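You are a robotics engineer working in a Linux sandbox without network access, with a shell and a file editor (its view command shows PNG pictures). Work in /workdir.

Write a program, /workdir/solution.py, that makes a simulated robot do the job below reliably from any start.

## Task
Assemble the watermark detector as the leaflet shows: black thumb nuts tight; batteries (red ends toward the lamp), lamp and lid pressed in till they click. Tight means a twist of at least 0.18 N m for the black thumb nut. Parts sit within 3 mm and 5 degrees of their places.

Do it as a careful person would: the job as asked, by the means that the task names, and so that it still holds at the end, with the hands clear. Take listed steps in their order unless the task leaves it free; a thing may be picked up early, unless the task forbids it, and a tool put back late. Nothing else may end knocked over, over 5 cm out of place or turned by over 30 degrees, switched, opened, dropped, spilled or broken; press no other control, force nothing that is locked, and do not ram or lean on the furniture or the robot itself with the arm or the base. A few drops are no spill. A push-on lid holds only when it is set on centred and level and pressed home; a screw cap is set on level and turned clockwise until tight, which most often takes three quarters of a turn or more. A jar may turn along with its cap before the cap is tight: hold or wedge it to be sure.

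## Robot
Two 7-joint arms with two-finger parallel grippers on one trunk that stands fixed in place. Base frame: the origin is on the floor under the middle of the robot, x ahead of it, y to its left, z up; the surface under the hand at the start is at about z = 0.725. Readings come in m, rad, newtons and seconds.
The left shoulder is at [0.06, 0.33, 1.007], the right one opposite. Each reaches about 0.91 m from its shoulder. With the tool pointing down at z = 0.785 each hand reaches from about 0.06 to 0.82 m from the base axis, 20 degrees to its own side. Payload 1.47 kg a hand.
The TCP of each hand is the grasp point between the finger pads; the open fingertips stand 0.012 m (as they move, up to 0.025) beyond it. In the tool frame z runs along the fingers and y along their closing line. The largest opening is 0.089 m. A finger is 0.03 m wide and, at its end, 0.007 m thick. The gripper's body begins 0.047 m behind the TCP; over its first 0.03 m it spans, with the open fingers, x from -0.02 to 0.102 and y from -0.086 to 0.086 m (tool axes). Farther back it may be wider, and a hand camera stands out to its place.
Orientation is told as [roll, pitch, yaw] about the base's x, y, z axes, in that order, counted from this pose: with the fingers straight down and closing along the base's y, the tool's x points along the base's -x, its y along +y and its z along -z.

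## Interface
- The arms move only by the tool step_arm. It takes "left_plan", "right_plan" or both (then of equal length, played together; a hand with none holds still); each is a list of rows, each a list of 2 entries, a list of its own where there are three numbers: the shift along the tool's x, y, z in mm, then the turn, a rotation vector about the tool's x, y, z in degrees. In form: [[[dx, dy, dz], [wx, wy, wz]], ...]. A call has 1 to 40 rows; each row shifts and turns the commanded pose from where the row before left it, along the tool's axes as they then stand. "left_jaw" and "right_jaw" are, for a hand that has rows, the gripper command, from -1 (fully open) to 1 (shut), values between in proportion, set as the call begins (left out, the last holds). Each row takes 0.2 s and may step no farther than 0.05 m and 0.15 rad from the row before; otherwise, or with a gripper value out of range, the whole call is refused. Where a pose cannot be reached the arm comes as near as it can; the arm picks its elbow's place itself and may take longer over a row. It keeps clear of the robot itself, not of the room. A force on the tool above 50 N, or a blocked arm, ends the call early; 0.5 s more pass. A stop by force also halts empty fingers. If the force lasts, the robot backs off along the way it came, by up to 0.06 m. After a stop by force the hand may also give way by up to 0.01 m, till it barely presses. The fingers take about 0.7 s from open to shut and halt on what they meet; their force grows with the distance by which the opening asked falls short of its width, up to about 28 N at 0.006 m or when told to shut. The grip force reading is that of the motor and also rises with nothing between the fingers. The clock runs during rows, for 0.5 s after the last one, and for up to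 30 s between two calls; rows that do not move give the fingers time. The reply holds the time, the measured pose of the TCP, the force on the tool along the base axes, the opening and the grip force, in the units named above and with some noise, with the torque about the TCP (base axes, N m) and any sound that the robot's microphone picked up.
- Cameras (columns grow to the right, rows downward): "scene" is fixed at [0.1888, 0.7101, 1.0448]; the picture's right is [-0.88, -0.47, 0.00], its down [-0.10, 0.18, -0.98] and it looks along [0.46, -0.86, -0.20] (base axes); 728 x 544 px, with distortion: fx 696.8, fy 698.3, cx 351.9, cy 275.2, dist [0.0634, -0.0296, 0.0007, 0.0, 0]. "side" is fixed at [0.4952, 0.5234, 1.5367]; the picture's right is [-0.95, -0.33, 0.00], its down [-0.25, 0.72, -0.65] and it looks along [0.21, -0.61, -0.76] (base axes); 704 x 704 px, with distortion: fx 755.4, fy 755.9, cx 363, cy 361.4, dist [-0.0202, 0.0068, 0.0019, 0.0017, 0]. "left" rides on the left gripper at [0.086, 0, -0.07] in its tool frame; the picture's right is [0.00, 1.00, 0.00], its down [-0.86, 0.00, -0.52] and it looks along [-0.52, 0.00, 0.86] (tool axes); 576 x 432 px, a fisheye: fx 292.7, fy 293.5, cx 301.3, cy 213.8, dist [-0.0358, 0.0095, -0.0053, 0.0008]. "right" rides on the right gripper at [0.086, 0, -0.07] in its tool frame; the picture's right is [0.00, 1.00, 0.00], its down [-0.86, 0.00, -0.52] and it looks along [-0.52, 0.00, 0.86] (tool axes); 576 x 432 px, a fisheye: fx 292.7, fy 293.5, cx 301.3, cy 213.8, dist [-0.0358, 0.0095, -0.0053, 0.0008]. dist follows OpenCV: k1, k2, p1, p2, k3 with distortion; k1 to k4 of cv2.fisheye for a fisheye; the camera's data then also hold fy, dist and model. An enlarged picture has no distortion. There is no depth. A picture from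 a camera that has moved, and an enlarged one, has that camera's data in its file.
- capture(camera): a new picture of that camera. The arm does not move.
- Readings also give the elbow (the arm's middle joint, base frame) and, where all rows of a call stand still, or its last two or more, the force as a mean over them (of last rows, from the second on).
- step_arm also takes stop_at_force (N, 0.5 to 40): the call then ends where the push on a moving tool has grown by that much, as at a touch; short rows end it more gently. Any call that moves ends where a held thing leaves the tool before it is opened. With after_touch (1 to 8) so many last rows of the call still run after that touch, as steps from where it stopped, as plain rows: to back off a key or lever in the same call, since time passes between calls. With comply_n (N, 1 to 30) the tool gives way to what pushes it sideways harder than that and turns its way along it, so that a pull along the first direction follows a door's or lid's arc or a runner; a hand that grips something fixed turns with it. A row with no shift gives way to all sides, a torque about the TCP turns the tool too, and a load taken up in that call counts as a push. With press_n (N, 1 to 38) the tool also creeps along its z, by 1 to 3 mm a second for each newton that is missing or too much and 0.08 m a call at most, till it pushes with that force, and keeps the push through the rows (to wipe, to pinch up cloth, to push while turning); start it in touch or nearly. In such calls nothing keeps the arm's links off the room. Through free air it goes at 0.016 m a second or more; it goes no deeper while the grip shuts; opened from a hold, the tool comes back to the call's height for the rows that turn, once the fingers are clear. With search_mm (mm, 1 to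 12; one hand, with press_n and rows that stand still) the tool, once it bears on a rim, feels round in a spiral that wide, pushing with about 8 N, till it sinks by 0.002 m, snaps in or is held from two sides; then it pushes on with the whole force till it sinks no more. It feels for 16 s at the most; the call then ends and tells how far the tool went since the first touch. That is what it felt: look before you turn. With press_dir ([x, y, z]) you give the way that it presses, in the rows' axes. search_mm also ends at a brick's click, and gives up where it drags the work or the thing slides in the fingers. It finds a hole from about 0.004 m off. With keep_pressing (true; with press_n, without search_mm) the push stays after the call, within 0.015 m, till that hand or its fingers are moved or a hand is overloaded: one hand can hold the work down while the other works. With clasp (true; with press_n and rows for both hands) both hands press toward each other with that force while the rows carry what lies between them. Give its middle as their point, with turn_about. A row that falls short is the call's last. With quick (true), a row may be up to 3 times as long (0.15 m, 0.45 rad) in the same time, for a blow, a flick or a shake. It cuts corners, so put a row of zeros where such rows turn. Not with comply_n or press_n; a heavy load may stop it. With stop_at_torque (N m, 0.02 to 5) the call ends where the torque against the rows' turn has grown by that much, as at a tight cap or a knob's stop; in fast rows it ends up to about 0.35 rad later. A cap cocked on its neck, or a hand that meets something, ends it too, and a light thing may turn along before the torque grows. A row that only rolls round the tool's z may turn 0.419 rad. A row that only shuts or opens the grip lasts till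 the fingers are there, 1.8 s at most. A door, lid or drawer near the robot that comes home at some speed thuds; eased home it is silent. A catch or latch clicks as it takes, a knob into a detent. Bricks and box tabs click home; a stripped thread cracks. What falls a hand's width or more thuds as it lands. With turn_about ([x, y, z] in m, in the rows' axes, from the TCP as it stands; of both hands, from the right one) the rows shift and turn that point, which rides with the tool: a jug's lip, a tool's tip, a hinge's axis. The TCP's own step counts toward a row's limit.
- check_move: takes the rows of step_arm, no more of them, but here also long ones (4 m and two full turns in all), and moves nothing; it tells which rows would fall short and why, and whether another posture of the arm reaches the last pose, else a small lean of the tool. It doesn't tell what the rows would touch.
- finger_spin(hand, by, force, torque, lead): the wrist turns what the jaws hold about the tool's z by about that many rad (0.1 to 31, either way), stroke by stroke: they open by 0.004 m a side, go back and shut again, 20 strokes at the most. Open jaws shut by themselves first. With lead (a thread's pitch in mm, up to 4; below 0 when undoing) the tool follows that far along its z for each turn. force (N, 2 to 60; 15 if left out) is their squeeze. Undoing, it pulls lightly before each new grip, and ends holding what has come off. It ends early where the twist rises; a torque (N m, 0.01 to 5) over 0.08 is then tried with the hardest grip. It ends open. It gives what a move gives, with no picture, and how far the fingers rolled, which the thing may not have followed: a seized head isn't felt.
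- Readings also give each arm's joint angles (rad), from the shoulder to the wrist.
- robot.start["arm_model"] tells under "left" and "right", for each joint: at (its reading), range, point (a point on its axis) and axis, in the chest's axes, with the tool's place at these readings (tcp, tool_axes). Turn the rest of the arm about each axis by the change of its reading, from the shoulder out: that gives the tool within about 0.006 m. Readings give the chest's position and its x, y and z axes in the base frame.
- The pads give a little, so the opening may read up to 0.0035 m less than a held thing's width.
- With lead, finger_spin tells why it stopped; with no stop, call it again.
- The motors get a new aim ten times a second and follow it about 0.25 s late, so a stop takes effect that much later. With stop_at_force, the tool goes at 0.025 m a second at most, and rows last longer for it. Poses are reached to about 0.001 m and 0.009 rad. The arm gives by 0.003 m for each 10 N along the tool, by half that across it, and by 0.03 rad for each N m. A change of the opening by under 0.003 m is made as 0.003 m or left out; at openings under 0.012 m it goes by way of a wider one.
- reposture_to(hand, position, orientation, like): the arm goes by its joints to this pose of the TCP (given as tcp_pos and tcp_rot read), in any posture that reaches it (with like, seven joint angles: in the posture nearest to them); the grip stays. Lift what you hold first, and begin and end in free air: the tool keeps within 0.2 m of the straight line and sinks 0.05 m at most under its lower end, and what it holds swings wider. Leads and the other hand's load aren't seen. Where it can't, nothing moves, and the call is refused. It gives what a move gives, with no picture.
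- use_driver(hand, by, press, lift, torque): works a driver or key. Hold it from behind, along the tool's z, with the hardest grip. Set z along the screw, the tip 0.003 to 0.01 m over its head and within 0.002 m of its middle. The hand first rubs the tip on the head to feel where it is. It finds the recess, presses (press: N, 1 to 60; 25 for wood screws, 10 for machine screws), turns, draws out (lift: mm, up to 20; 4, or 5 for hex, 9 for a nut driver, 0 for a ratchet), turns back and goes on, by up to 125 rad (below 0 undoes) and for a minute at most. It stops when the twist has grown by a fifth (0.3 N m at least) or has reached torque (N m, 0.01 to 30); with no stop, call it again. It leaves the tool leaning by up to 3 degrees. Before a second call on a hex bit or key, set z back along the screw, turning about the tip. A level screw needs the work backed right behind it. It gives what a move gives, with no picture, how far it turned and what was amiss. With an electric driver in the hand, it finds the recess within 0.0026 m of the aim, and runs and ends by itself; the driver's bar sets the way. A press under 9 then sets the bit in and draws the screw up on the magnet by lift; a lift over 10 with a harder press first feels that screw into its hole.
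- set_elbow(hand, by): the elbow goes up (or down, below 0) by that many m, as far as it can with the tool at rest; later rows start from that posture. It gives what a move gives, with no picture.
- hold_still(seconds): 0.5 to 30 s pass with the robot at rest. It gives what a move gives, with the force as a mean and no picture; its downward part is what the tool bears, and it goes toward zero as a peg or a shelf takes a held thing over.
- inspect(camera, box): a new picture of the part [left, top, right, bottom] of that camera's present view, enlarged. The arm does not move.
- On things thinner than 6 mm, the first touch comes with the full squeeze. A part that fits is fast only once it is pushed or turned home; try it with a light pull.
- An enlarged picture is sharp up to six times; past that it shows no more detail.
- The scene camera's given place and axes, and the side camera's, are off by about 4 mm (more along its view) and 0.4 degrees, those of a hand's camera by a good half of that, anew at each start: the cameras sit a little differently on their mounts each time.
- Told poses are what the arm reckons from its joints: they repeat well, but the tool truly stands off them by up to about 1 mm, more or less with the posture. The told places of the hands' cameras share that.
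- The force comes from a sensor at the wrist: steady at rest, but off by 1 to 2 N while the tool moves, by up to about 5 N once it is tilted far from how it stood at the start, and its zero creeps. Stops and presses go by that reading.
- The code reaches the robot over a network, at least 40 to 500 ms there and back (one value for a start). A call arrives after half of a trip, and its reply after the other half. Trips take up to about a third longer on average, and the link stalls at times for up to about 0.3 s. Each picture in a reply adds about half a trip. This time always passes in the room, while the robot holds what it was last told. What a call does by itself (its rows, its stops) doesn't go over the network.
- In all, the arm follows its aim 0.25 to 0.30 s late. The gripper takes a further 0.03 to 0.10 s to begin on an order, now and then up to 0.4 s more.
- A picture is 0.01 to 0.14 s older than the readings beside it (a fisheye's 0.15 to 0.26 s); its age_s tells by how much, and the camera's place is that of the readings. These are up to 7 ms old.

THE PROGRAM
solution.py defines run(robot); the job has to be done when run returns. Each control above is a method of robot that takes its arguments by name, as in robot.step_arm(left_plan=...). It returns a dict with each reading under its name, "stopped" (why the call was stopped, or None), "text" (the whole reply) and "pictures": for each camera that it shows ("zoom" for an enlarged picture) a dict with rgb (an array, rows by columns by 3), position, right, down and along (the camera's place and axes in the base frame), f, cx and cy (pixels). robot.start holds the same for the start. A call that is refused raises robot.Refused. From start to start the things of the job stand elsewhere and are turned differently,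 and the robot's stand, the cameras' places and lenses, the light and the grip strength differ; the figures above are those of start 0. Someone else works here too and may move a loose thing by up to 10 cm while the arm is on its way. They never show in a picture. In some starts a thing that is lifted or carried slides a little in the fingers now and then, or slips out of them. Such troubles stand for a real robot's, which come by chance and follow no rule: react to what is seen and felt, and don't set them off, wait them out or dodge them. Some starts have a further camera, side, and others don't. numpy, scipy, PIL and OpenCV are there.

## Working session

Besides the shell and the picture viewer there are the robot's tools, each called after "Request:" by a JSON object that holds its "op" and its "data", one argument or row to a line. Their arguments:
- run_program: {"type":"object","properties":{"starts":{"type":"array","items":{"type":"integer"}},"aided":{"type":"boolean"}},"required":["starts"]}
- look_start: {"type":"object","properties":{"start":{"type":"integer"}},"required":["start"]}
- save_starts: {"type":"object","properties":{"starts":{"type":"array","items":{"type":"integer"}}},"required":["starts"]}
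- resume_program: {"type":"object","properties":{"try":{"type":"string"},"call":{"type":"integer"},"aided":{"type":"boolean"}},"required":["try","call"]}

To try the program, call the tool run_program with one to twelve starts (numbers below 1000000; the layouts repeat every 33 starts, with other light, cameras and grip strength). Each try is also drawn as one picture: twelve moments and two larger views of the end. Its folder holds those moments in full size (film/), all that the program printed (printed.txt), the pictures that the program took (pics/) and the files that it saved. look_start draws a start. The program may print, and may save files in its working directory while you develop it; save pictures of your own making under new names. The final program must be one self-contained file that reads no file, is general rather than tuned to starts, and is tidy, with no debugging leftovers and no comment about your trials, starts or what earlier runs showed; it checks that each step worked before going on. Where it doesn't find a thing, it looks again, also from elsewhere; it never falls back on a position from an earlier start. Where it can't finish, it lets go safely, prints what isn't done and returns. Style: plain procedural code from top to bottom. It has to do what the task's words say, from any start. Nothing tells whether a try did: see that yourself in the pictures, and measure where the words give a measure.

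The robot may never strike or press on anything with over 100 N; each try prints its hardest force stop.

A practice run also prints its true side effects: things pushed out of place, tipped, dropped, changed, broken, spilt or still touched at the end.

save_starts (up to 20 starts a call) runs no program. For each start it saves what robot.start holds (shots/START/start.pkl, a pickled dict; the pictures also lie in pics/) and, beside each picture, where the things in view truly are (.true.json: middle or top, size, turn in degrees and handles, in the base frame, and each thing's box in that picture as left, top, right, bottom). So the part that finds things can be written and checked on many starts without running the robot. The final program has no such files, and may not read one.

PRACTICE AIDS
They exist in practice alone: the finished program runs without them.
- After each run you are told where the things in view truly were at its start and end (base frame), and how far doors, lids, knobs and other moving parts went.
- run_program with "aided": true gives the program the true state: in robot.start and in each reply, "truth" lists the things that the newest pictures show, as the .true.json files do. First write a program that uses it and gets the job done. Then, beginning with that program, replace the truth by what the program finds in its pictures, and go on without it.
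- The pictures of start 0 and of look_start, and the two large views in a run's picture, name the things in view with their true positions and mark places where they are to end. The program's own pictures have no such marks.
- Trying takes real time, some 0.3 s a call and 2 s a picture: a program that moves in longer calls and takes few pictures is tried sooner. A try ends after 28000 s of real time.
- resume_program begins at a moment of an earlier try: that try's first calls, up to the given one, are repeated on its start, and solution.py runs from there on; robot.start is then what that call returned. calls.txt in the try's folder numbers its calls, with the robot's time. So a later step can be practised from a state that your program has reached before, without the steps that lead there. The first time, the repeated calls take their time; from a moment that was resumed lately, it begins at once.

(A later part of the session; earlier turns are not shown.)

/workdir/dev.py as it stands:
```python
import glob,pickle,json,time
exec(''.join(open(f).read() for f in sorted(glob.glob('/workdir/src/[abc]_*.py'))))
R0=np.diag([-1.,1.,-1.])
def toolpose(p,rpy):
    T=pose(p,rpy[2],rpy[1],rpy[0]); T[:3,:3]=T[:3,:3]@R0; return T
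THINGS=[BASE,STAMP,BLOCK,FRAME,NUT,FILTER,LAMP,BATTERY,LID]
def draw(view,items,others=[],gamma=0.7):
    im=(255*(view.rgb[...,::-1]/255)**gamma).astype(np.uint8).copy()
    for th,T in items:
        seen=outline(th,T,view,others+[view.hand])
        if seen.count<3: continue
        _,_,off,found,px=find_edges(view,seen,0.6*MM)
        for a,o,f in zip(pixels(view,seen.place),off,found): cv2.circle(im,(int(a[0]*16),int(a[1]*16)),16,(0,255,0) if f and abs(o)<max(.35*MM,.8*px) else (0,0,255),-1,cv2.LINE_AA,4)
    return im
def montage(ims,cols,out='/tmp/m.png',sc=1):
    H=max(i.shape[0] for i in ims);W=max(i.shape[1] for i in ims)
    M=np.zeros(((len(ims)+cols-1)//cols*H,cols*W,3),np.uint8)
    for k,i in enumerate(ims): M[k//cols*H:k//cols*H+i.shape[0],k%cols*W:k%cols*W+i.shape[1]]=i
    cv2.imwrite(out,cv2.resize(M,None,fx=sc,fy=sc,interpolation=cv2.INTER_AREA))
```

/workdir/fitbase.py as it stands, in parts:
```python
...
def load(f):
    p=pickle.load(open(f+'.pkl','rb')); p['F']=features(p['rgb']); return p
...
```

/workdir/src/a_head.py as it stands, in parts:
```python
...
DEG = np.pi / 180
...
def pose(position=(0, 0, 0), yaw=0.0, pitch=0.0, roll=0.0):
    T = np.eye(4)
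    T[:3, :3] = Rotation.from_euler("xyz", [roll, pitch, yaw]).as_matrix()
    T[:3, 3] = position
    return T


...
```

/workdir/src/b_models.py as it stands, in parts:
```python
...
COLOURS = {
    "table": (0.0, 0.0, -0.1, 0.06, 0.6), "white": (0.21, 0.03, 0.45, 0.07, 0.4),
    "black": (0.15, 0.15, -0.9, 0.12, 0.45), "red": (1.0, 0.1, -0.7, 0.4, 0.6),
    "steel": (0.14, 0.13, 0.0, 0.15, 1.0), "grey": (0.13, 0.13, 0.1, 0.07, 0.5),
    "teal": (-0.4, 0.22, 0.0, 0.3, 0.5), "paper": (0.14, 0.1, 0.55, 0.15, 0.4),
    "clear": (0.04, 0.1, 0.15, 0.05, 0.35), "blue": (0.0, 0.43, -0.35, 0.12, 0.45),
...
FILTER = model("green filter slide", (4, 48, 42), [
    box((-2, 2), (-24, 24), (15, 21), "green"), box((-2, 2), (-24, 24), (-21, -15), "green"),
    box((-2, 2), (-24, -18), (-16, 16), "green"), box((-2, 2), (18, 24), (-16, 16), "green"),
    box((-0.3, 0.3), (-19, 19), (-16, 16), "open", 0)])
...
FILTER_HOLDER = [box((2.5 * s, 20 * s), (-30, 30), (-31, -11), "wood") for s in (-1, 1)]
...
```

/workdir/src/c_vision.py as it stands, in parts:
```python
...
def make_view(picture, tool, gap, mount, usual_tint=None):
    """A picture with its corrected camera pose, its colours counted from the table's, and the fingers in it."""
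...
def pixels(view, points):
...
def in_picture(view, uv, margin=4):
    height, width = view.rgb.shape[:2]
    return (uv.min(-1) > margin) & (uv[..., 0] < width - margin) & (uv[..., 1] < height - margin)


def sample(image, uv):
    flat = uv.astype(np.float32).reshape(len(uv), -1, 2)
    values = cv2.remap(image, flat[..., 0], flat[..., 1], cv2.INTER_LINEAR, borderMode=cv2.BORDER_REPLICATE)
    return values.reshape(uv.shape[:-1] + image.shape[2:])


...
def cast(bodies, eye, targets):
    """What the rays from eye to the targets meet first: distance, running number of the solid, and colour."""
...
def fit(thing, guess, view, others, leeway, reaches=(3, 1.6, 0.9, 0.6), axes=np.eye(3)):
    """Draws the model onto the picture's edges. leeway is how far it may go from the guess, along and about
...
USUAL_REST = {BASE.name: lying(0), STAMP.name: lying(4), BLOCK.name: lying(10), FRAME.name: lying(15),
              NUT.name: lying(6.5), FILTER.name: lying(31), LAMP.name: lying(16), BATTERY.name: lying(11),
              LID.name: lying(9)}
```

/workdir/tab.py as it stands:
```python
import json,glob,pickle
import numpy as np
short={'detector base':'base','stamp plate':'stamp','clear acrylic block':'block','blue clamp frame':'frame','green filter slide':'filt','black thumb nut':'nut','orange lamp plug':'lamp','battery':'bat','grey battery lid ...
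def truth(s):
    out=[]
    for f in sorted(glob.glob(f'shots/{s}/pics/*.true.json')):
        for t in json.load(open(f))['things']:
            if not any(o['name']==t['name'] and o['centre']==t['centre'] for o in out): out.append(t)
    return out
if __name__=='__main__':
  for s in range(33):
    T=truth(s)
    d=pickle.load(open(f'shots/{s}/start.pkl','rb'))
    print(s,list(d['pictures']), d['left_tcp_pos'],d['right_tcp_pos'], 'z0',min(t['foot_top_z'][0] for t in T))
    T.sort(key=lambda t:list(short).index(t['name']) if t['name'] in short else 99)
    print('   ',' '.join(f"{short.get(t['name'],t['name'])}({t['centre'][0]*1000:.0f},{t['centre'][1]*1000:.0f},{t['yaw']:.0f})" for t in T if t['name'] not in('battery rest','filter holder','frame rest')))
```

Request:
{"op": "run_program", "data": {
  "starts": [33,34,35,36,37,38,39,40,41,42,43,44],
  "aided": true
}}

```text
start 33: the program ran to its end; ended at 29 s after 10 calls; force stops 0; side effects: none; picture: runs/020_start33/film.png
truly, at the start (base frame, m): detector base middle [0.709, -0.027, 0.758], turned 61.0 degrees; stamp plate middle [0.616, -0.217, 0.729], turned -77.0 degrees; clear acrylic block middle [0.681, -0.345, 0.735], turned -122.0 degrees; blue clamp frame middle [0.719, -0.244, 0.74], turned -86.0 degrees; green filter slide middle [0.753, 0.147, 0.756], turned -100.0 degrees; black thumb nut middle [0.537, -0.147, 0.731], turned -176.0 degrees; black thumb nut middle [0.508, 0.021, 0.731], turned -127.0 degrees; orange lamp plug middle [0.591, 0.143, 0.741], turned -43.0 degrees; battery middle [0.72, 0.258, 0.736], turned -118.0 degrees; battery middle [0.767, 0.234, 0.736], turned -118.0 degrees; grey battery lid middle [0.511, 0.117, 0.734], turned 26.0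 degrees; battery rest middle [0.743, 0.247, 0.729], turned -118.0 degrees; filter holder middle [0.753, 0.147, 0.735], turned -10.0 degrees
truly, at the end (base frame, m): detector base middle [0.709, -0.027, 0.758], turned 61.0 degrees; stamp plate middle [0.616, -0.217, 0.729], turned -77.0 degrees; clear acrylic block middle [0.681, -0.345, 0.735], turned -122.0 degrees; blue clamp frame middle [0.719, -0.244, 0.74], turned -86.0 degrees; green filter slide middle [0.753, 0.147, 0.756], turned -100.0 degrees; black thumb nut middle [0.537, -0.147, 0.731], turned -176.0 degrees; black thumb nut middle [0.508, 0.021, 0.731], turned -127.0 degrees; orange lamp plug middle [0.591, 0.143, 0.741], turned -43.0 degrees; battery middle [0.72, 0.258, 0.736], turned -118.0 degrees; battery middle [0.767, 0.234, 0.736], turned -118.0 degrees; grey battery lid middle [0.511, 0.117, 0.734], turned 26.0 degrees; frame rest middle [0.719, -0.244, 0.731], turned -86.0 degrees; orange index tab middle [0.57, -0.455, 0.738], turned -99.0 degrees; purple index tab middle [0.645, -0.455, 0.738], turned -81.0 degrees; blue index tab middle [0.72, -0.455, 0.738], turned -98.0 degrees; green index tab middle [0.57, -0.52, 0.738], turned -88.0 degrees
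[6] left [0.49 0.17 1.04] 0.5475399526107307
[8] left [0.61 0.17 1.02] 1.2588971703106622
[18] right [ 0.49 -0.24  1.03] 0.9997325546938272
[25] right [ 0.61 -0.24  1.02] inf

start 34: the program ran to its end; ended at 38 s after 12 calls; force stops 0; side effects: none; picture: runs/020_start34/film.png
truly, at the start (base frame, m): detector base middle [0.687, -0.065, 0.758], turned -70.0 degrees; stamp plate middle [0.57, -0.269, 0.729], turned -87.0 degrees; clear acrylic block middle [0.581, -0.35, 0.735], turned -120.0 degrees; blue clamp frame middle [0.709, -0.32, 0.74], turned -116.0 degrees; green filter slide middle [0.762, 0.109, 0.756], turned -108.0 degrees; black thumb nut middle [0.912, -0.363, 0.731], turned -142.0 degrees; black thumb nut middle [0.77, -0.217, 0.731], turned -145.0 degrees; orange lamp plug middle [0.665, 0.118, 0.741], turned -77.0 degrees; battery middle [0.657, 0.235, 0.736], turned -96.0 degrees; battery middle [0.709, 0.23, 0.736], turned -96.0 degrees; grey battery lid middle [0.523, 0.052, 0.734], turned -156.0 degrees; green index tab middle [0.57, -0.57, 0.738], turned -88.0 degrees; orange index tab middle [0.57, -0.505, 0.738], turned -99.0 degrees; comb rail middle [0.64, -0.643, 0.759], turned 0.0 degrees; comb rail middle [0.64, -0.687, 0.759], turned 0.0 degrees
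truly, at the end (base frame, m): detector base middle [0.687, -0.065, 0.758], turned -70.0 degrees; stamp plate middle [0.57, -0.269, 0.729], turned -87.0 degrees; clear acrylic block middle [0.581, -0.35, 0.735], turned -120.0 degrees; blue clamp frame middle [0.709, -0.32, 0.74], turned -116.0 degrees; green filter slide middle [0.762, 0.109, 0.756], turned -108.0 degrees; black thumb nut middle [0.912, -0.363, 0.731], turned -142.0 degrees; black thumb nut middle [0.77, -0.217, 0.731], turned -145.0 degrees; orange lamp plug middle [0.665, 0.118, 0.741], turned -77.0 degrees; battery middle [0.657, 0.235, 0.736], turned -96.0 degrees; battery middle [0.709, 0.23, 0.736], turned -96.0 degrees; grey battery lid middle [0.523, 0.052, 0.734], turned -156.0 degrees; frame rest middle [0.709, -0.32, 0.731], turned -116.0 degrees; orange index tab middle [0.57, -0.505, 0.738], turned -99.0 degrees; purple index tab middle [0.645, -0.505, 0.738], turned -81.0 degrees; blue index tab middle [0.72, -0.505, 0.738], turned -98.0 degrees; green index tab middle [0.57, -0.57, 0.738], turned -88.0 degrees
[4] left [0.49 0.17 1.04] 0.5519444333253709
[18] left [0.61 0.17 1.02] 1.245550910011919
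[26] right [ 0.49 -0.24  1.03] 0.9993852802037733
[36] right [ 0.61 -0.24  1.01] inf

start 35: the program ran to its end; ended at 27 s after 11 calls; force stops 0; side effects: none; picture: runs/020_start35/film.png
truly, at the start (base frame, m): detector base middle [0.685, 0.091, 0.758], turned -148.0 degrees; stamp plate middle [0.589, -0.06, 0.729], turned -114.0 degrees; clear acrylic block middle [0.505, -0.138, 0.735], turned -106.0 degrees; blue clamp frame middle [0.719, -0.178, 0.74], turned -93.0 degrees; green filter slide middle [0.797, 0.265, 0.756], turned -76.0 degrees; black thumb nut middle [0.582, -0.164, 0.731], turned -97.0 degrees; black thumb nut middle [0.676, -0.045, 0.731], turned 112.0 degrees; orange lamp plug middle [0.647, 0.218, 0.741], turned -85.0 degrees; battery middle [0.757, 0.337, 0.736], turned -93.0 degrees; battery middle [0.809, 0.335, 0.736], turned -93.0 degrees; grey battery lid middle [0.507, -0.003, 0.734], turned -118.0 degrees; comb rail middle [0.64, -0.537, 0.759], turned 0.0 degrees; green index tab middle [0.57, -0.42, 0.738], turned -88.0 degrees; comb rail middle [0.64, -0.493, 0.759], turned 0.0 degrees; small slotted holder middle [0.64, -0.515, 0.736], turned 0.0 degrees; orange index tab middle [0.57, -0.355, 0.738], turned -99.0 degrees
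truly, at the end (base frame, m): detector base middle [0.685, 0.091, 0.758], turned -148.0 degrees; stamp plate middle [0.589, -0.06, 0.729], turned -114.0 degrees; clear acrylic block middle [0.505, -0.138, 0.735], turned -106.0 degrees; blue clamp frame middle [0.719, -0.178, 0.74], turned -93.0 degrees; green filter slide middle [0.797, 0.265, 0.756], turned -76.0 degrees; black thumb nut middle [0.582, -0.164, 0.731], turned -97.0 degrees; black thumb nut middle [0.676, -0.045, 0.731], turned 112.0 degrees; orange lamp plug middle [0.647, 0.218, 0.741], turned -85.0 degrees; battery middle [0.757, 0.337, 0.736], turned -93.0 degrees; battery middle [0.809, 0.335, 0.736], turned -93.0 degrees; grey battery lid middle [0.507, -0.003, 0.734], turned -118.0 degrees; orange index tab middle [0.57, -0.355, 0.738], turned -99.0 degrees; purple index tab middle [0.645, -0.355, 0.738], turned -82.0 degrees; frame rest middle [0.719, -0.178, 0.731], turned -93.0 degrees; blue index tab middle [0.72, -0.355, 0.738], turned -98.0 degrees; green index tab middle [0.57, -0.42, 0.738], turned -88.0 degrees
[4] left [0.48 0.17 1.03] 0.5421711922021064
[6] left [0.61 0.17 1.02] 1.2182656702273147
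[15] right [ 0.49 -0.24  1.03] 1.000225487507557
[24] right [ 0.61 -0.24  1.01] inf

start 36: the program ran to its end; ended at 27 s after 10 calls; force stops 0; side effects: none; picture: runs/020_start36/film.png
truly, at the start (base frame, m): detector base middle [0.579, 0.066, 0.758], turned -151.0 degrees; stamp plate middle [0.526, -0.17, 0.729], turned -80.0 degrees; clear acrylic block middle [0.501, -0.288, 0.735], turned -63.0 degrees; blue clamp frame middle [0.634, -0.163, 0.74], turned -80.0 degrees; green filter slide middle [0.667, 0.214, 0.756], turned -92.0 degrees; black thumb nut middle [0.431, -0.022, 0.731], turned 10.0 degrees; black thumb nut middle [0.563, -0.335, 0.731], turned -175.0 degrees; orange lamp plug middle [0.561, 0.246, 0.741], turned -53.0 degrees; battery middle [0.621, 0.323, 0.736], turned -105.0 degrees; battery middle [0.672, 0.309, 0.736], turned -105.0 degrees; grey battery lid middle [0.406, 0.29, 0.734], turned 31.0 degrees; frame rest middle [0.634, -0.163, 0.731], turned -80.0 degrees; orange index tab middle [0.47, -0.405, 0.738], turned -99.0 degrees; purple index tab middle [0.545, -0.405, 0.738], turned -81.0 degrees; blue index tab middle [0.62, -0.405, 0.738], turned -98.0 degrees; green index tab middle [0.47, -0.47, 0.738], turned -88.0 degrees
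truly, at the end (base frame, m): detector base middle [0.579, 0.066, 0.758], turned -151.0 degrees; stamp plate middle [0.526, -0.17, 0.729], turned -80.0 degrees; clear acrylic block middle [0.501, -0.288, 0.735], turned -63.0 degrees; blue clamp frame middle [0.634, -0.163, 0.74], turned -80.0 degrees; green filter slide middle [0.667, 0.214, 0.756], turned -92.0 degrees; black thumb nut middle [0.431, -0.022, 0.731], turned 10.0 degrees; black thumb nut middle [0.563, -0.335, 0.731], turned -175.0 degrees; orange lamp plug middle [0.561, 0.246, 0.741], turned -53.0 degrees; battery middle [0.621, 0.323, 0.736], turned -105.0 degrees; battery middle [0.672, 0.309, 0.736], turned -105.0 degrees; grey battery lid middle [0.406, 0.29, 0.734], turned 31.0 degrees; frame rest middle [0.634, -0.163, 0.731], turned -80.0 degrees; blue index tab middle [0.62, -0.405, 0.738], turned -98.0 degrees; purple index tab middle [0.545, -0.405, 0.738], turned -81.0 degrees; orange index tab middle [0.47, -0.405, 0.738], turned -99.0 degrees; yellow index tab middle [0.62, -0.47, 0.738], turned -85.0 degrees
[6] left [0.49 0.17 1.03] 0.5416171488333443
[8] left [0.61 0.17 1.02] 1.2375848263788105
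[17] right [ 0.49 -0.24  1.03] 1.0014194408412251
[23] right [ 0.61 -0.24  1.02] inf

start 37: the program ran to its end; ended at 25 s after 10 calls; force stops 0; side effects: none; picture: runs/020_start37/film.png
truly, at the start (base frame, m): detector base middle [0.592, 0.015, 0.758], turned -75.0 degrees; stamp plate middle [0.509, -0.162, 0.729], turned -72.0 degrees; clear acrylic block middle [0.49, -0.242, 0.735], turned -74.0 degrees; blue clamp frame middle [0.65, -0.16, 0.74], turned -101.0 degrees; green filter slide middle [0.664, 0.214, 0.756], turned -87.0 degrees; black thumb nut middle [0.415, -0.009, 0.731], turned 179.0 degrees; black thumb nut middle [0.777, -0.231, 0.731], turned -75.0 degrees; orange lamp plug middle [0.443, 0.068, 0.741], turned -65.0 degrees; battery middle [0.621, 0.298, 0.736], turned -81.0 degrees; battery middle [0.672, 0.306, 0.736], turned -81.0 degrees; grey battery lid middle [0.411, 0.209, 0.734], turned 47.0 degrees; filter holder middle [0.664, 0.214, 0.735], turned 3.0 degrees; battery rest middle [0.646, 0.302, 0.729], turned -81.0 degrees; frame rest middle [0.65, -0.16, 0.731], turned -101.0 degrees; orange index tab middle [0.47, -0.405, 0.738], turned -99.0 degrees; purple index tab middle [0.545, -0.405, 0.738], turned -81.0 degrees
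truly, at the end (base frame, m): detector base middle [0.592, 0.015, 0.758], turned -75.0 degrees; stamp plate middle [0.509, -0.162, 0.729], turned -72.0 degrees; clear acrylic block middle [0.49, -0.242, 0.735], turned -74.0 degrees; blue clamp frame middle [0.65, -0.16, 0.74], turned -101.0 degrees; green filter slide middle [0.664, 0.214, 0.756], turned -87.0 degrees; black thumb nut middle [0.415, -0.009, 0.731], turned 179.0 degrees; black thumb nut middle [0.777, -0.231, 0.731], turned -75.0 degrees; orange lamp plug middle [0.443, 0.068, 0.741], turned -65.0 degrees; battery middle [0.621, 0.298, 0.736], turned -81.0 degrees; battery middle [0.672, 0.306, 0.736], turned -81.0 degrees; grey battery lid middle [0.411, 0.209, 0.734], turned 47.0 degrees; frame rest middle [0.65, -0.16, 0.731], turned -101.0 degrees; blue index tab middle [0.62, -0.405, 0.738], turned -98.0 degrees; purple index tab middle [0.545, -0.405, 0.738], turned -81.0 degrees; orange index tab middle [0.47, -0.405, 0.738], turned -99.0 degrees; yellow index tab middle [0.62, -0.47, 0.738], turned -85.0 degrees
[6] left [0.48 0.17 1.04] 0.5458017874542738
[7] left [0.61 0.17 1.02] 1.227835042613641
[16] right [ 0.49 -0.24  1.03] 0.9995899073106589
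[22] right [ 0.61 -0.24  1.01] inf

start 38: the program ran to its end; ended at 27 s after 10 calls; force stops 0; side effects: none; picture: runs/020_start38/film.png
truly, at the start (base frame, m): detector base middle [0.475, 0.005, 0.758], turned -81.0 degrees; stamp plate middle [0.415, -0.196, 0.729], turned -87.0 degrees; clear acrylic block middle [0.542, -0.16, 0.735], turned -69.0 degrees; blue clamp frame middle [0.644, -0.098, 0.74], turned -109.0 degrees; green filter slide middle [0.645, 0.147, 0.756], turned -60.0 degrees; black thumb nut middle [0.678, -0.184, 0.731], turned 109.0 degrees; black thumb nut middle [0.57, -0.27, 0.731], turned 8.0 degrees; orange lamp plug middle [0.397, 0.185, 0.741], turned -95.0 degrees; battery middle [0.543, 0.323, 0.736], turned -86.0 degrees; battery middle [0.595, 0.327, 0.736], turned -86.0 degrees; grey battery lid middle [0.627, 0.022, 0.734], turned -21.0 degrees; battery rest middle [0.568, 0.325, 0.729], turned -86.0 degrees; filter holder middle [0.645, 0.147, 0.735], turned 30.0 degrees; frame rest middle [0.644, -0.098, 0.731], turned -109.0 degrees; orange index tab middle [0.42, -0.405, 0.738], turned -99.0 degrees; purple index tab middle [0.495, -0.405, 0.738], turned -81.0 degrees
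truly, at the end (base frame, m): detector base middle [0.475, 0.005, 0.758], turned -81.0 degrees; stamp plate middle [0.415, -0.196, 0.729], turned -87.0 degrees; clear acrylic block middle [0.542, -0.16, 0.735], turned -69.0 degrees; blue clamp frame middle [0.644, -0.098, 0.74], turned -109.0 degrees; green filter slide middle [0.645, 0.147, 0.756], turned -60.0 degrees; black thumb nut middle [0.678, -0.184, 0.731], turned 109.0 degrees; black thumb nut middle [0.57, -0.27, 0.731], turned 8.0 degrees; orange lamp plug middle [0.397, 0.185, 0.741], turned -95.0 degrees; battery middle [0.543, 0.323, 0.736], turned -86.0 degrees; battery middle [0.595, 0.327, 0.736], turned -86.0 degrees; grey battery lid middle [0.627, 0.022, 0.734], turned -21.0 degrees; frame rest middle [0.644, -0.098, 0.731], turned -109.0 degrees; blue index tab middle [0.57, -0.405, 0.738], turned -98.0 degrees; purple index tab middle [0.495, -0.405, 0.738], turned -81.0 degrees; battery rest middle [0.568, 0.325, 0.729], turned -86.0 degrees; yellow index tab middle [0.57, -0.47, 0.738], turned -85.0 degrees
[6] left [0.49 0.17 1.04] 0.540412881588884
[8] left [0.61 0.17 1.02] 1.2572984257499193
[17] right [ 0.49 -0.24  1.03] 0.999573027810388
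[24] right [ 0.61 -0.24  1.01] inf

start 39: the program ran to its end; ended at 26 s after 10 calls; force stops 0; side effects: none; picture: runs/020_start39/film.png
truly, at the start (base frame, m): detector base middle [0.497, 0.102, 0.758], turned 69.0 degrees; stamp plate middle [0.545, -0.125, 0.729], turned -81.0 degrees; clear acrylic block middle [0.462, -0.186, 0.735], turned -69.0 degrees; blue clamp frame middle [0.668, -0.177, 0.74], turned -66.0 degrees; green filter slide middle [0.662, 0.039, 0.756], turned -127.0 degrees; black thumb nut middle [0.469, -0.049, 0.731], turned 104.0 degrees; black thumb nut middle [0.765, -0.071, 0.731], turned -176.0 degrees; orange lamp plug middle [0.683, 0.112, 0.741], turned -27.0 degrees; battery middle [0.715, 0.232, 0.736], turned -66.0 degrees; battery middle [0.763, 0.253, 0.736], turned -66.0 degrees; grey battery lid middle [0.527, 0.271, 0.734], turned -128.0 degrees; frame rest middle [0.668, -0.177, 0.731], turned -66.0 degrees; filter holder middle [0.662, 0.039, 0.735], turned -37.0 degrees
truly, at the end (base frame, m): detector base middle [0.497, 0.102, 0.758], turned 69.0 degrees; stamp plate middle [0.545, -0.125, 0.729], turned -81.0 degrees; clear acrylic block middle [0.462, -0.186, 0.735], turned -69.0 degrees; blue clamp frame middle [0.668, -0.177, 0.74], turned -66.0 degrees; green filter slide middle [0.662, 0.039, 0.756], turned -127.0 degrees; black thumb nut middle [0.469, -0.049, 0.731], turned 104.0 degrees; black thumb nut middle [0.765, -0.071, 0.731], turned -176.0 degrees; orange lamp plug middle [0.683, 0.112, 0.741], turned -27.0 degrees; battery middle [0.715, 0.232, 0.736], turned -66.0 degrees; battery middle [0.763, 0.253, 0.736], turned -66.0 degrees; grey battery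 lid middle [0.527, 0.271, 0.734], turned -128.0 degrees; frame rest middle [0.668, -0.177, 0.731], turned -66.0 degrees; purple index tab middle [0.595, -0.455, 0.738], turned -82.0 degrees; blue index tab middle [0.67, -0.455, 0.738], turned -98.0 degrees; orange index tab middle [0.52, -0.455, 0.738], turned -99.0 degrees; red index tab middle [0.595, -0.52, 0.738], turned -83.0 degrees
[6] left [0.49 0.17 1.04] 0.5493921617219981
[8] left [0.61 0.17 1.02] 1.2529395862853652
[17] right [ 0.49 -0.24  1.03] 0.9998197128732236
[23] right [ 0.61 -0.24  1.01] inf

start 40: the program ran to its end; ended at 27 s after 10 calls; force stops 0; side effects: none; picture: runs/020_start40/film.png
truly, at the start (base frame, m): detector base middle [0.554, 0.089, 0.758], turned -56.0 degrees; stamp plate middle [0.57, -0.079, 0.729], turned -93.0 degrees; clear acrylic block middle [0.574, -0.223, 0.735], turned -92.0 degrees; blue clamp frame middle [0.656, -0.156, 0.74], turned -82.0 degrees; green filter slide middle [0.744, 0.216, 0.756], turned -86.0 degrees; black thumb nut middle [0.69, -0.058, 0.731], turned 40.0 degrees; black thumb nut middle [0.682, -0.263, 0.731], turned -109.0 degrees; orange lamp plug middle [0.645, 0.237, 0.741], turned -78.0 degrees; battery middle [0.708, 0.327, 0.736], turned -88.0 degrees; battery middle [0.76, 0.329, 0.736], turned -88.0 degrees; grey battery lid middle [0.478, 0.312, 0.734], turned 16.0 degrees; frame rest middle [0.656, -0.156, 0.731], turned -82.0 degrees; battery rest middle [0.734, 0.328, 0.729], turned -88.0 degrees; orange index tab middle [0.52, -0.355, 0.738], turned -99.0 degrees; filter holder middle [0.744, 0.216, 0.735], turned 4.0 degrees; purple index tab middle [0.595, -0.355, 0.738], turned -81.0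 degrees
truly, at the end (base frame, m): detector base middle [0.554, 0.089, 0.758], turned -56.0 degrees; stamp plate middle [0.57, -0.079, 0.729], turned -93.0 degrees; clear acrylic block middle [0.574, -0.223, 0.735], turned -92.0 degrees; blue clamp frame middle [0.656, -0.156, 0.74], turned -82.0 degrees; green filter slide middle [0.744, 0.216, 0.756], turned -86.0 degrees; black thumb nut middle [0.69, -0.058, 0.731], turned 40.0 degrees; black thumb nut middle [0.682, -0.263, 0.731], turned -109.0 degrees; orange lamp plug middle [0.645, 0.237, 0.741], turned -78.0 degrees; battery middle [0.708, 0.327, 0.736], turned -88.0 degrees; battery middle [0.76, 0.329, 0.736], turned -88.0 degrees; grey battery lid middle [0.478, 0.312, 0.734], turned 16.0 degrees; purple index tab middle [0.595, -0.355, 0.738], turned -81.0 degrees; frame rest middle [0.656, -0.156, 0.731], turned -82.0 degrees; blue index tab middle [0.67, -0.355, 0.738], turned -98.0 degrees; orange index tab middle [0.52, -0.355, 0.738], turned -99.0 degrees; red index tab middle [0.595, -0.42, 0.738], turned -83.0 degrees
[6] left [0.49 0.17 1.04] 0.5505687863099733
[8] left [0.61 0.17 1.02] 1.2380682079609877
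[18] right [ 0.49 -0.24  1.03] 1.0000176570946242
[24] right [ 0.61 -0.24  1.01] inf

start 41: the program ran to its end; ended at 26 s after 10 calls; force stops 0; side effects: none; picture: runs/020_start41/film.png
truly, at the start (base frame, m): detector base middle [0.671, -0.03, 0.758], turned -3.0 degrees; stamp plate middle [0.649, -0.132, 0.729], turned -71.0 degrees; clear acrylic block middle [0.55, -0.134, 0.735], turned -111.0 degrees; blue clamp frame middle [0.755, -0.203, 0.74], turned -99.0 degrees; green filter slide middle [0.778, 0.071, 0.756], turned -107.0 degrees; black thumb nut middle [0.598, -0.251, 0.731], turned 180.0 degrees; black thumb nut middle [0.622, -0.322, 0.731], turned -121.0 degrees; orange lamp plug middle [0.656, 0.197, 0.741], turned -78.0 degrees; battery middle [0.681, 0.32, 0.736], turned -88.0 degrees; battery middle [0.733, 0.322, 0.736], turned -88.0 degrees; grey battery lid middle [0.598, 0.116, 0.734], turned -63.0 degrees; battery rest middle [0.706, 0.321, 0.729], turned -88.0 degrees; orange index tab middle [0.62, -0.405, 0.738], turned -99.0 degrees
truly, at the end (base frame, m): detector base middle [0.671, -0.03, 0.758], turned -3.0 degrees; stamp plate middle [0.649, -0.132, 0.729], turned -71.0 degrees; clear acrylic block middle [0.55, -0.134, 0.735], turned -111.0 degrees; blue clamp frame middle [0.755, -0.203, 0.74], turned -99.0 degrees; green filter slide middle [0.778, 0.071, 0.756], turned -107.0 degrees; black thumb nut middle [0.598, -0.251, 0.731], turned 180.0 degrees; black thumb nut middle [0.622, -0.322, 0.731], turned -121.0 degrees; orange lamp plug middle [0.656, 0.197, 0.741], turned -78.0 degrees; battery middle [0.681, 0.32, 0.736], turned -88.0 degrees; battery middle [0.733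, 0.322, 0.736], turned -88.0 degrees; grey battery lid middle [0.598, 0.116, 0.734], turned -63.0 degrees; orange index tab middle [0.62, -0.405, 0.738], turned -99.0 degrees; frame rest middle [0.755, -0.203, 0.731], turned -99.0 degrees; purple index tab middle [0.695, -0.405, 0.738], turned -81.0 degrees; green index tab middle [0.62, -0.47, 0.738], turned -88.0 degrees; blue index tab middle [0.77, -0.405, 0.738], turned -98.0 degrees
[6] left [0.49 0.17 1.04] 0.546069166796662
[8] left [0.61 0.17 1.02] 1.2296785613151573
[17] right [ 0.49 -0.24  1.03] 1.001275772628829
[23] right [ 0.61 -0.24  1.01] inf

start 42: the program ran to its end; ended at 30 s after 10 calls; force stops 0; side effects: none; picture: runs/020_start42/film.png
truly, at the start (base frame, m): detector base middle [0.699, -0.095, 0.758], turned 90.0 degrees; stamp plate middle [0.564, -0.258, 0.729], turned -69.0 degrees; clear acrylic block middle [0.491, -0.286, 0.735], turned -96.0 degrees; blue clamp frame middle [0.716, -0.283, 0.74], turned -98.0 degrees; green filter slide middle [0.744, 0.122, 0.756], turned -76.0 degrees; black thumb nut middle [0.52, -0.186, 0.731], turned -121.0 degrees; black thumb nut middle [0.576, -0.4, 0.731], turned -160.0 degrees; orange lamp plug middle [0.67, 0.091, 0.741], turned -81.0 degrees; battery middle [0.835, 0.165, 0.736], turned -58.0 degrees; battery middle [0.879, 0.192, 0.736], turned -58.0 degrees; grey battery lid middle [0.592, 0.193, 0.734], turned -5.0 degrees
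truly, at the end (base frame, m): detector base middle [0.699, -0.095, 0.758], turned 90.0 degrees; stamp plate middle [0.564, -0.258, 0.729], turned -69.0 degrees; clear acrylic block middle [0.491, -0.286, 0.735], turned -96.0 degrees; blue clamp frame middle [0.716, -0.283, 0.74], turned -98.0 degrees; green filter slide middle [0.744, 0.122, 0.756], turned -76.0 degrees; black thumb nut middle [0.52, -0.186, 0.731], turned -121.0 degrees; black thumb nut middle [0.576, -0.4, 0.731], turned -160.0 degrees; orange lamp plug middle [0.67, 0.091, 0.741], turned -81.0 degrees; battery middle [0.835, 0.165, 0.736], turned -58.0 degrees; battery middle [0.879, 0.192, 0.736], turned -58.0 degrees; grey battery lid middle [0.592, 0.193, 0.734], turned -5.0 degrees; frame rest middle [0.716, -0.283, 0.731], turned -98.0 degrees; orange index tab middle [0.57, -0.505, 0.738], turned -99.0 degrees; purple index tab middle [0.645, -0.505, 0.738], turned -81.0 degrees; leaflet middle [0.935, -0.134, 0.858], turned -97.0 degrees; blue index tab middle [0.72, -0.505, 0.738], turned -98.0 degrees
[6] left [0.49 0.17 1.04] 0.5462311125894632
[8] left [0.61 0.17 1.02] 1.270345181044414
[19] right [ 0.49 -0.24  1.03] 0.9998751379409483
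[26] right [ 0.61 -0.24  1.01] inf

start 43: the program ran to its end; ended at 28 s after 10 calls; force stops 0; side effects: none; picture: runs/020_start43/film.png
truly, at the start (base frame, m): detector base middle [0.546, 0.094, 0.758], turned 104.0 degrees; stamp plate middle [0.499, -0.108, 0.729], turned -66.0 degrees; clear acrylic block middle [0.602, -0.236, 0.735], turned -134.0 degrees; blue clamp frame middle [0.67, -0.101, 0.74], turned -91.0 degrees; green filter slide middle [0.76, 0.24, 0.756], turned -85.0 degrees; black thumb nut middle [0.704, -0.19, 0.731], turned 55.0 degrees; black thumb nut middle [0.703, 0.02, 0.731], turned -74.0 degrees; orange lamp plug middle [0.694, 0.174, 0.741], turned -92.0 degrees; battery middle [0.647, 0.34, 0.736], turned -102.0 degrees; battery middle [0.698, 0.329, 0.736], turned -102.0 degrees; grey battery lid middle [0.536, 0.318, 0.734], turned -27.0 degrees; battery rest middle [0.671, 0.335, 0.729], turned -102.0 degrees; filter holder middle [0.76, 0.24, 0.735], turned 5.0 degrees; frame rest middle [0.67, -0.101, 0.731], turned -91.0 degrees; orange index tab middle [0.52, -0.355, 0.738], turned -99.0 degrees; purple index tab middle [0.595, -0.355, 0.738], turned -82.0 degrees
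truly, at the end (base frame, m): detector base middle [0.546, 0.094, 0.758], turned 104.0 degrees; stamp plate middle [0.499, -0.108, 0.729], turned -66.0 degrees; clear acrylic block middle [0.602, -0.236, 0.735], turned -134.0 degrees; blue clamp frame middle [0.67, -0.101, 0.74], turned -91.0 degrees; green filter slide middle [0.76, 0.24, 0.756], turned -85.0 degrees; black thumb nut middle [0.704, -0.19, 0.731], turned 55.0 degrees; black thumb nut middle [0.703, 0.02, 0.731], turned -74.0 degrees; orange lamp plug middle [0.694, 0.174, 0.741], turned -92.0 degrees; battery middle [0.647, 0.34, 0.736], turned -102.0 degrees; battery middle [0.698, 0.329, 0.736], turned -102.0 degrees; grey battery lid middle [0.536, 0.318, 0.734], turned -27.0 degrees; purple index tab middle [0.595, -0.355, 0.738], turned -82.0 degrees; blue index tab middle [0.67, -0.355, 0.738], turned -98.0 degrees; orange index tab middle [0.52, -0.355, 0.738], turned -99.0 degrees; frame rest middle [0.67, -0.101, 0.731], turned -91.0 degrees; red index tab middle [0.595, -0.42, 0.738], turned -83.0 degrees
[6] left [0.49 0.17 1.04] 0.5511427908771456
[8] left [0.61 0.17 1.02] 1.2411944632056227
[18] right [ 0.49 -0.24  1.03] 0.998812741326637
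[25] right [ 0.61 -0.24  1.01] inf

start 44: the program ran to its end; ended at 27 s after 10 calls; force stops 0; side effects: none; picture: runs/020_start44/film.png
truly, at the start (base frame, m): detector base middle [0.618, -0.06, 0.758], turned -180.0 degrees; stamp plate middle [0.605, -0.308, 0.729], turned -100.0 degrees; clear acrylic block middle [0.698, -0.358, 0.735], turned -82.0 degrees; blue clamp frame middle [0.699, -0.278, 0.74], turned -94.0 degrees; green filter slide middle [0.778, -0.004, 0.756], turned -104.0 degrees; black thumb nut middle [0.509, -0.174, 0.731], turned 120.0 degrees; black thumb nut middle [0.593, -0.21, 0.731], turned 125.0 degrees; orange lamp plug middle [0.75, 0.065, 0.741], turned -41.0 degrees; battery middle [0.69, 0.216, 0.736], turned -87.0 degrees; battery middle [0.742, 0.218, 0.736], turned -87.0 degrees; grey battery lid middle [0.526, 0.058, 0.734], turned 16.0 degrees; frame rest middle [0.699, -0.278, 0.731], turned -94.0 degrees; battery rest middle [0.715, 0.217, 0.729], turned -87.0 degrees; orange index tab middle [0.57, -0.505, 0.738], turned -99.0 degrees
truly, at the end (base frame, m): detector base middle [0.618, -0.06, 0.758], turned -180.0 degrees; stamp plate middle [0.605, -0.308, 0.729], turned -100.0 degrees; clear acrylic block middle [0.698, -0.358, 0.735], turned -82.0 degrees; blue clamp frame middle [0.699, -0.278, 0.74], turned -94.0 degrees; green filter slide middle [0.778, -0.004, 0.756], turned -104.0 degrees; black thumb nut middle [0.509, -0.174, 0.731], turned 120.0 degrees; black thumb nut middle [0.593, -0.21, 0.731], turned 125.0 degrees; orange lamp plug middle [0.75, 0.065, 0.741], turned -41.0 degrees; battery middle [0.69, 0.216, 0.736], turned -87.0 degrees; battery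 middle [0.742, 0.218, 0.736], turned -87.0 degrees; grey battery lid middle [0.526, 0.058, 0.734], turned 16.0 degrees; frame rest middle [0.699, -0.278, 0.731], turned -94.0 degrees; orange index tab middle [0.57, -0.505, 0.738], turned -99.0 degrees; purple index tab middle [0.645, -0.505, 0.738], turned -81.0 degrees; blue index tab middle [0.72, -0.505, 0.738], turned -98.0 degrees; filter holder middle [0.778, -0.004, 0.735], turned -14.0 degrees
[6] left [0.49 0.17 1.04] 0.549883444004323
[8] left [0.61 0.17 1.02] 1.2475509160331597
[18] right [ 0.49 -0.24  1.03] 0.9970826686845
[24] right [ 0.61 -0.24  1.01] inf
```

```bash
cd /workdir && python3 - <<'E'
from dev import *
d=pickle.load(open('shots/0/start.pkl','rb')); print([j['range'] for j in d['arm_model']['left']['joints']] if 'joints' in d['arm_model']['left'] else d['arm_model']['left'])
ims=[]
for s in (33,42,34):
    for v in pickle.load(open(f'runs/020_start{s}/survey.pkl','rb')):
        ims.append(v['pic']['rgb'][...,::-1])
        for t in v['truth']:
            if t['name']=='leaflet': print(s,t)
montage(ims,4,sc=0.8)
E
```

```text
{'at': [0.58765, -0.29566, -0.2878, 2.24938, -0.08936, 1.17792, -2.79532], 'range': [[-3.05433, 3.05433], [-2.02458, 2.05949], [-3.05433, 3.05433], [-0.05236, 3.15905], [-3.05433, 3.05433], [-1.65806, 3.10669], [-3.05433, 3.05433]], 'point': [[0.06, 0.33, 0.0], [0.06, 0.33, 0.0], [-0.011, 0.3773, 0.2803], [0.0373, 0.363, 0.295], [0.3651, 0.2522, 0.2351], [0.3651, 0.2522, 0.2351], [0.4365, 0.2264, 0.1381]], 'axis': [[0.0, 0.0, -1.0], [0.5545, 0.8322, 0.0], [0.2425, -0.1616, -0.9566], [0.3057, 0.9485, -0.0827], [-0.869, 0.3135, 0.3829], [0.3393, 0.9407, -0.0002], [0.0002, 0.0002, 1.0]], 'slides': [False, False, False, False, False, False, False], 'tcp': [0.4365, 0.2263, -0.0117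], 'tool_axes': [[-1.0, -0.0001, 0.0002], [-0.0001, 1.0, -0.0002], [-0.0002, -0.0002, -1.0]]}
42 {'name': 'leaflet', 'centre': [0.935, -0.134, 0.858], 'size': [0.42, 0.193, 0.265], 'yaw': -97.0, 'tilt': 0, 'foot_top_z': [0.725, 0.99]}
```

View /tmp/m.png

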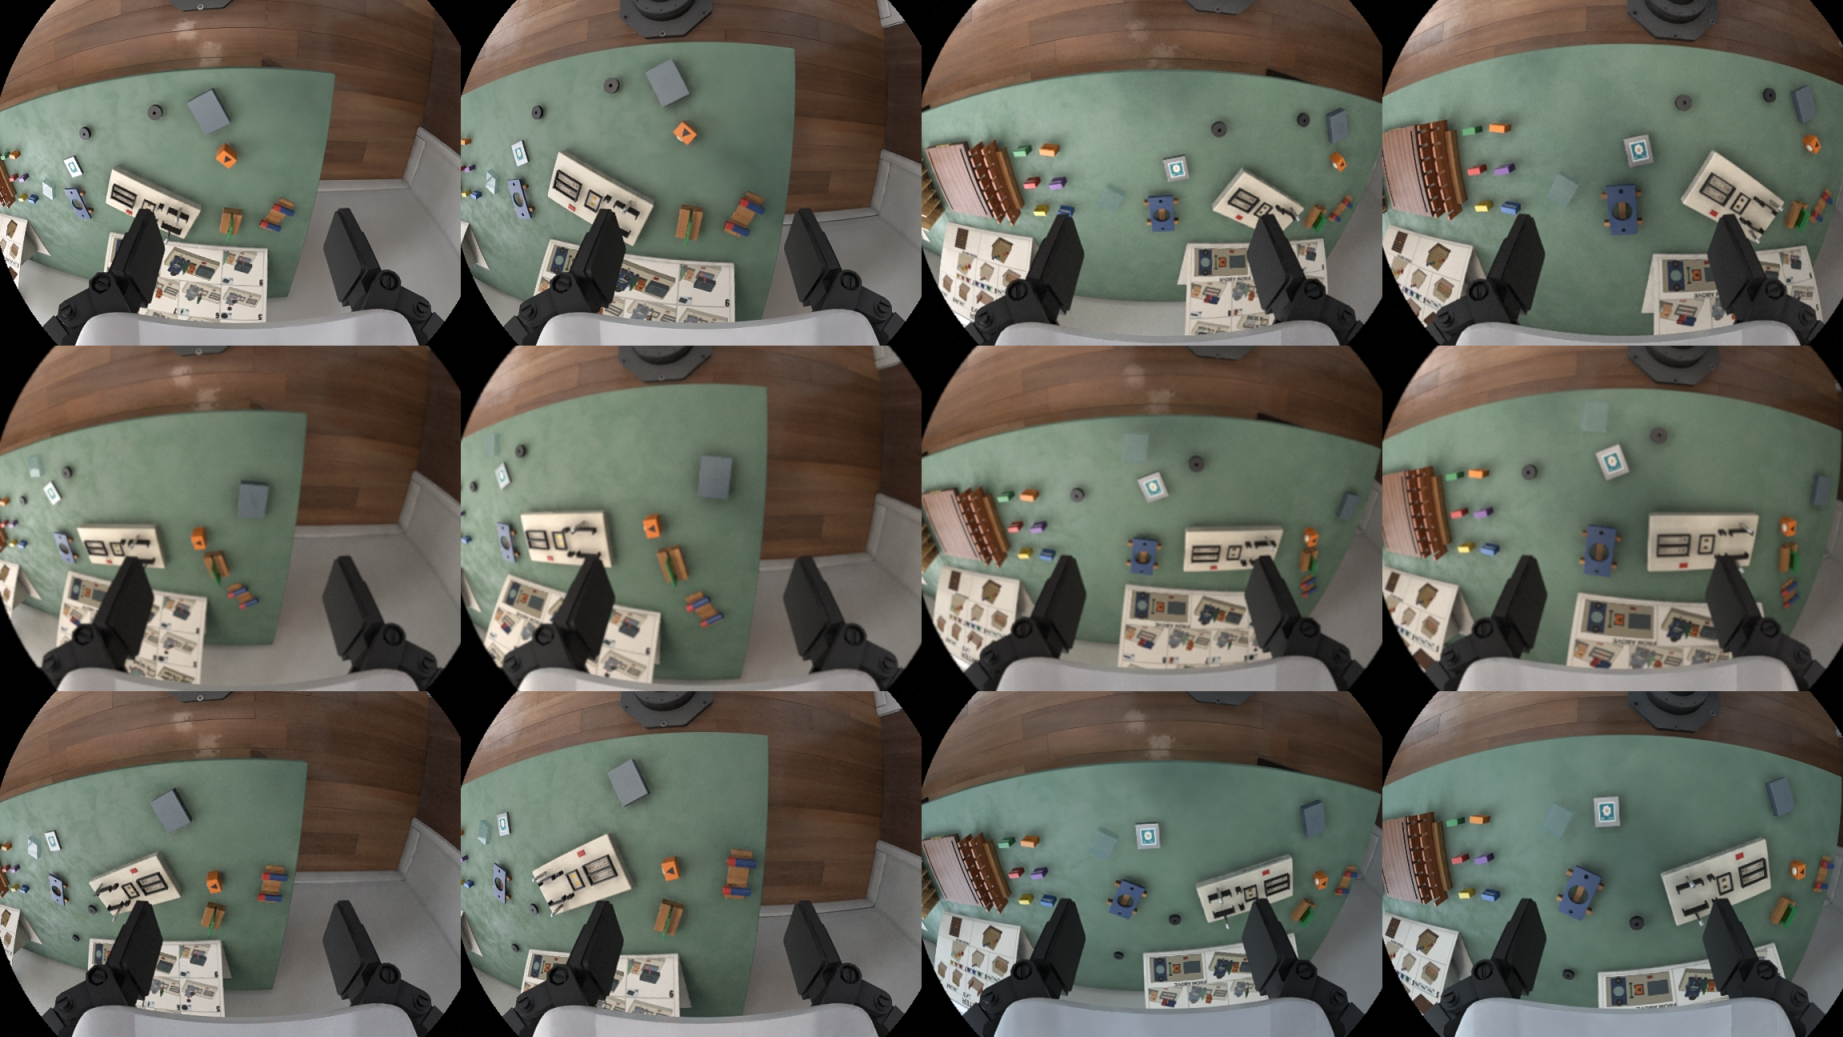

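```bash
cd /workdir && cat > t3.py <<'E'
from dev import *
from tab import truth
from collections import defaultdict
names=list(COLOURS)
def views(s):
    return [make_view(v['pic'],v['tool'],0.0888,np.eye(4),v['tint']) for v in pickle.load(open(f'runs/020_start{s}/survey.pkl','rb'))]
if __name__=='__main__':
  acc=defaultdict(list)
  for s in range(33,45):
    for v in views(s):
        for t in truth(s%33):
            th=[x for x in THINGS if x.name==t['name']]
            if not th: continue
            th=th[0]; T=pose((*t['centre'][:2],0),t['yaw']*DEG)@USUAL_REST[th.name]
            d=T[:3,3]-v.camera[:3,3]
            if norm(d[:2])>0.8*-d[2]: continue
            oth=[(FILTER_HOLDER,T)] if th is FILTER else []
            T,sh=fit(th,T,v,oth,(5,5,.3,.3,.3,1),(5,3,2,1))
            if sh<0.4: continue
            eye,radius=v.camera[:3,3],norm(th.half)
            grid=np.stack(np.meshgrid(*[np.linspace(-radius,radius,44)]*2),-1).reshape(-1,2)
            pts=T[:3,3]+grid@v.camera[:3,:2].T
            _,ow,col=cast([(th.solids,T)]+oth+[v.hand],eye,pts); uv=pixels(v,pts); ti=sample(v.tint,uv)
            for c in set(col[(ow>=0)&(ow<len(th.solids)+2*len(oth))]):
                m=(col==c)&(ow>=0)&in_picture(v,uv)
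                if m.sum()>5: acc[th.name,names[c]].append(np.median(ti[m],0))
  np.set_printoptions(precision=2,suppress=True)
  for k,a in acc.items(): print(k,len(a),np.median(a,0),np.percentile(a,5,0),np.percentile(a,95,0),COLOURS[k[1]])
E
python3 t3.py
```

```text
('black thumb nut', 'shadow') 48 [ 0.17  0.13 -0.99] [ 0.15  0.08 -1.31] [ 0.19  0.16 -0.64] (0.15, 0.15, -1.5, 0.3, 0.9)
('black thumb nut', 'nut') 49 [ 0.15  0.12 -0.58] [ 0.13  0.1  -0.8 ] [ 0.17  0.14 -0.26] (0.16, 0.14, -0.7, 0.08, 0.4)
('orange lamp plug', 'orange') 22 [ 0.65 -0.42 -0.16] [ 0.52 -0.47 -0.3 ] [ 0.67 -0.25  0.09] (0.8, -0.6, -0.1, 0.24, 0.5)
('grey battery lid', 'slate') 28 [ 0.07  0.18 -0.08] [ 0.05  0.16 -0.32] [0.1  0.19 0.1 ] (0.08, 0.19, -0.1, 0.06, 0.45)
('detector base', 'white') 27 [0.2  0.04 0.39] [0.19 0.03 0.28] [0.22 0.05 0.49] (0.21, 0.03, 0.45, 0.07, 0.4)
('detector base', 'black') 27 [ 0.21  0.05 -0.39] [ 0.2   0.03 -0.56] [ 0.22  0.06 -0.17] (0.15, 0.15, -0.9, 0.12, 0.45)
('detector base', 'red') 25 [ 0.64  0.04 -0.09] [ 0.49  0.02 -0.33] [0.74 0.08 0.06] (1.0, 0.1, -0.7, 0.4, 0.6)
('detector base', 'steel') 26 [ 0.18  0.05 -0.  ] [ 0.17  0.03 -0.08] [0.2  0.08 0.21] (0.14, 0.13, 0.0, 0.15, 1.0)
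('green filter slide', 'green') 13 [-0.14 -0.29 -0.22] [-0.21 -0.31 -0.34] [-0.05 -0.25 -0.06] (-0.45, -0.3, -0.05, 0.2, 0.5)
('green filter slide', 'wood') 13 [ 0.44 -0.25 -0.26] [ 0.43 -0.27 -0.34] [ 0.45 -0.19 -0.07] (0.5, -0.23, -0.25, 0.15, 0.5)
('orange lamp plug', 'white') 18 [ 0.28 -0.02  0.27] [ 0.24 -0.13  0.  ] [0.33 0.01 0.44] (0.21, 0.03, 0.45, 0.07, 0.4)
('battery', 'navy') 27 [-0.03  0.45 -0.66] [-0.07  0.42 -0.78] [ 0.11  0.49 -0.55] (-0.08, 0.55, -0.55, 0.2, 0.5)
('battery', 'red') 27 [ 0.93  0.04 -0.72] [ 0.86  0.02 -0.85] [ 0.97  0.06 -0.56] (1.0, 0.1, -0.7, 0.4, 0.6)
('battery', 'steel') 16 [ 0.5   0.04 -0.64] [ 0.38  0.02 -0.78] [ 0.62  0.06 -0.5 ] (0.14, 0.13, 0.0, 0.15, 1.0)
('stamp plate', 'grey') 30 [0.15 0.11 0.29] [ 0.1   0.1  -0.01] [0.17 0.14 0.46] (0.13, 0.13, 0.1, 0.07, 0.5)
('stamp plate', 'teal') 30 [-0.05  0.14  0.29] [-0.09  0.13  0.2 ] [0.02 0.16 0.43] (-0.4, 0.22, 0.0, 0.3, 0.5)
('stamp plate', 'paper') 30 [0.08 0.13 0.44] [0.06 0.12 0.29] [0.11 0.15 0.55] (0.14, 0.1, 0.55, 0.15, 0.4)
('clear acrylic block', 'clear') 22 [0.01 0.08 0.09] [0.   0.08 0.01] [0.02 0.09 0.17] (0.04, 0.1, 0.15, 0.05, 0.35)
('blue clamp frame', 'blue') 18 [-0.    0.39 -0.37] [-0.02  0.35 -0.47] [ 0.02  0.4  -0.19] (0.0, 0.43, -0.35, 0.12, 0.45)
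('blue clamp frame', 'open') 18 [ 0.13  0.02 -0.6 ] [ 0.11 -0.   -0.7 ] [ 0.16  0.06 -0.47] (0.0, 0.0, 0.0, 9.0, 9.0)
('green filter slide', 'open') 9 [-0.13 -0.32 -0.28] [-0.16 -0.44 -0.63] [-0.   -0.29 -0.15] (0.0, 0.0, 0.0, 9.0, 9.0)
```

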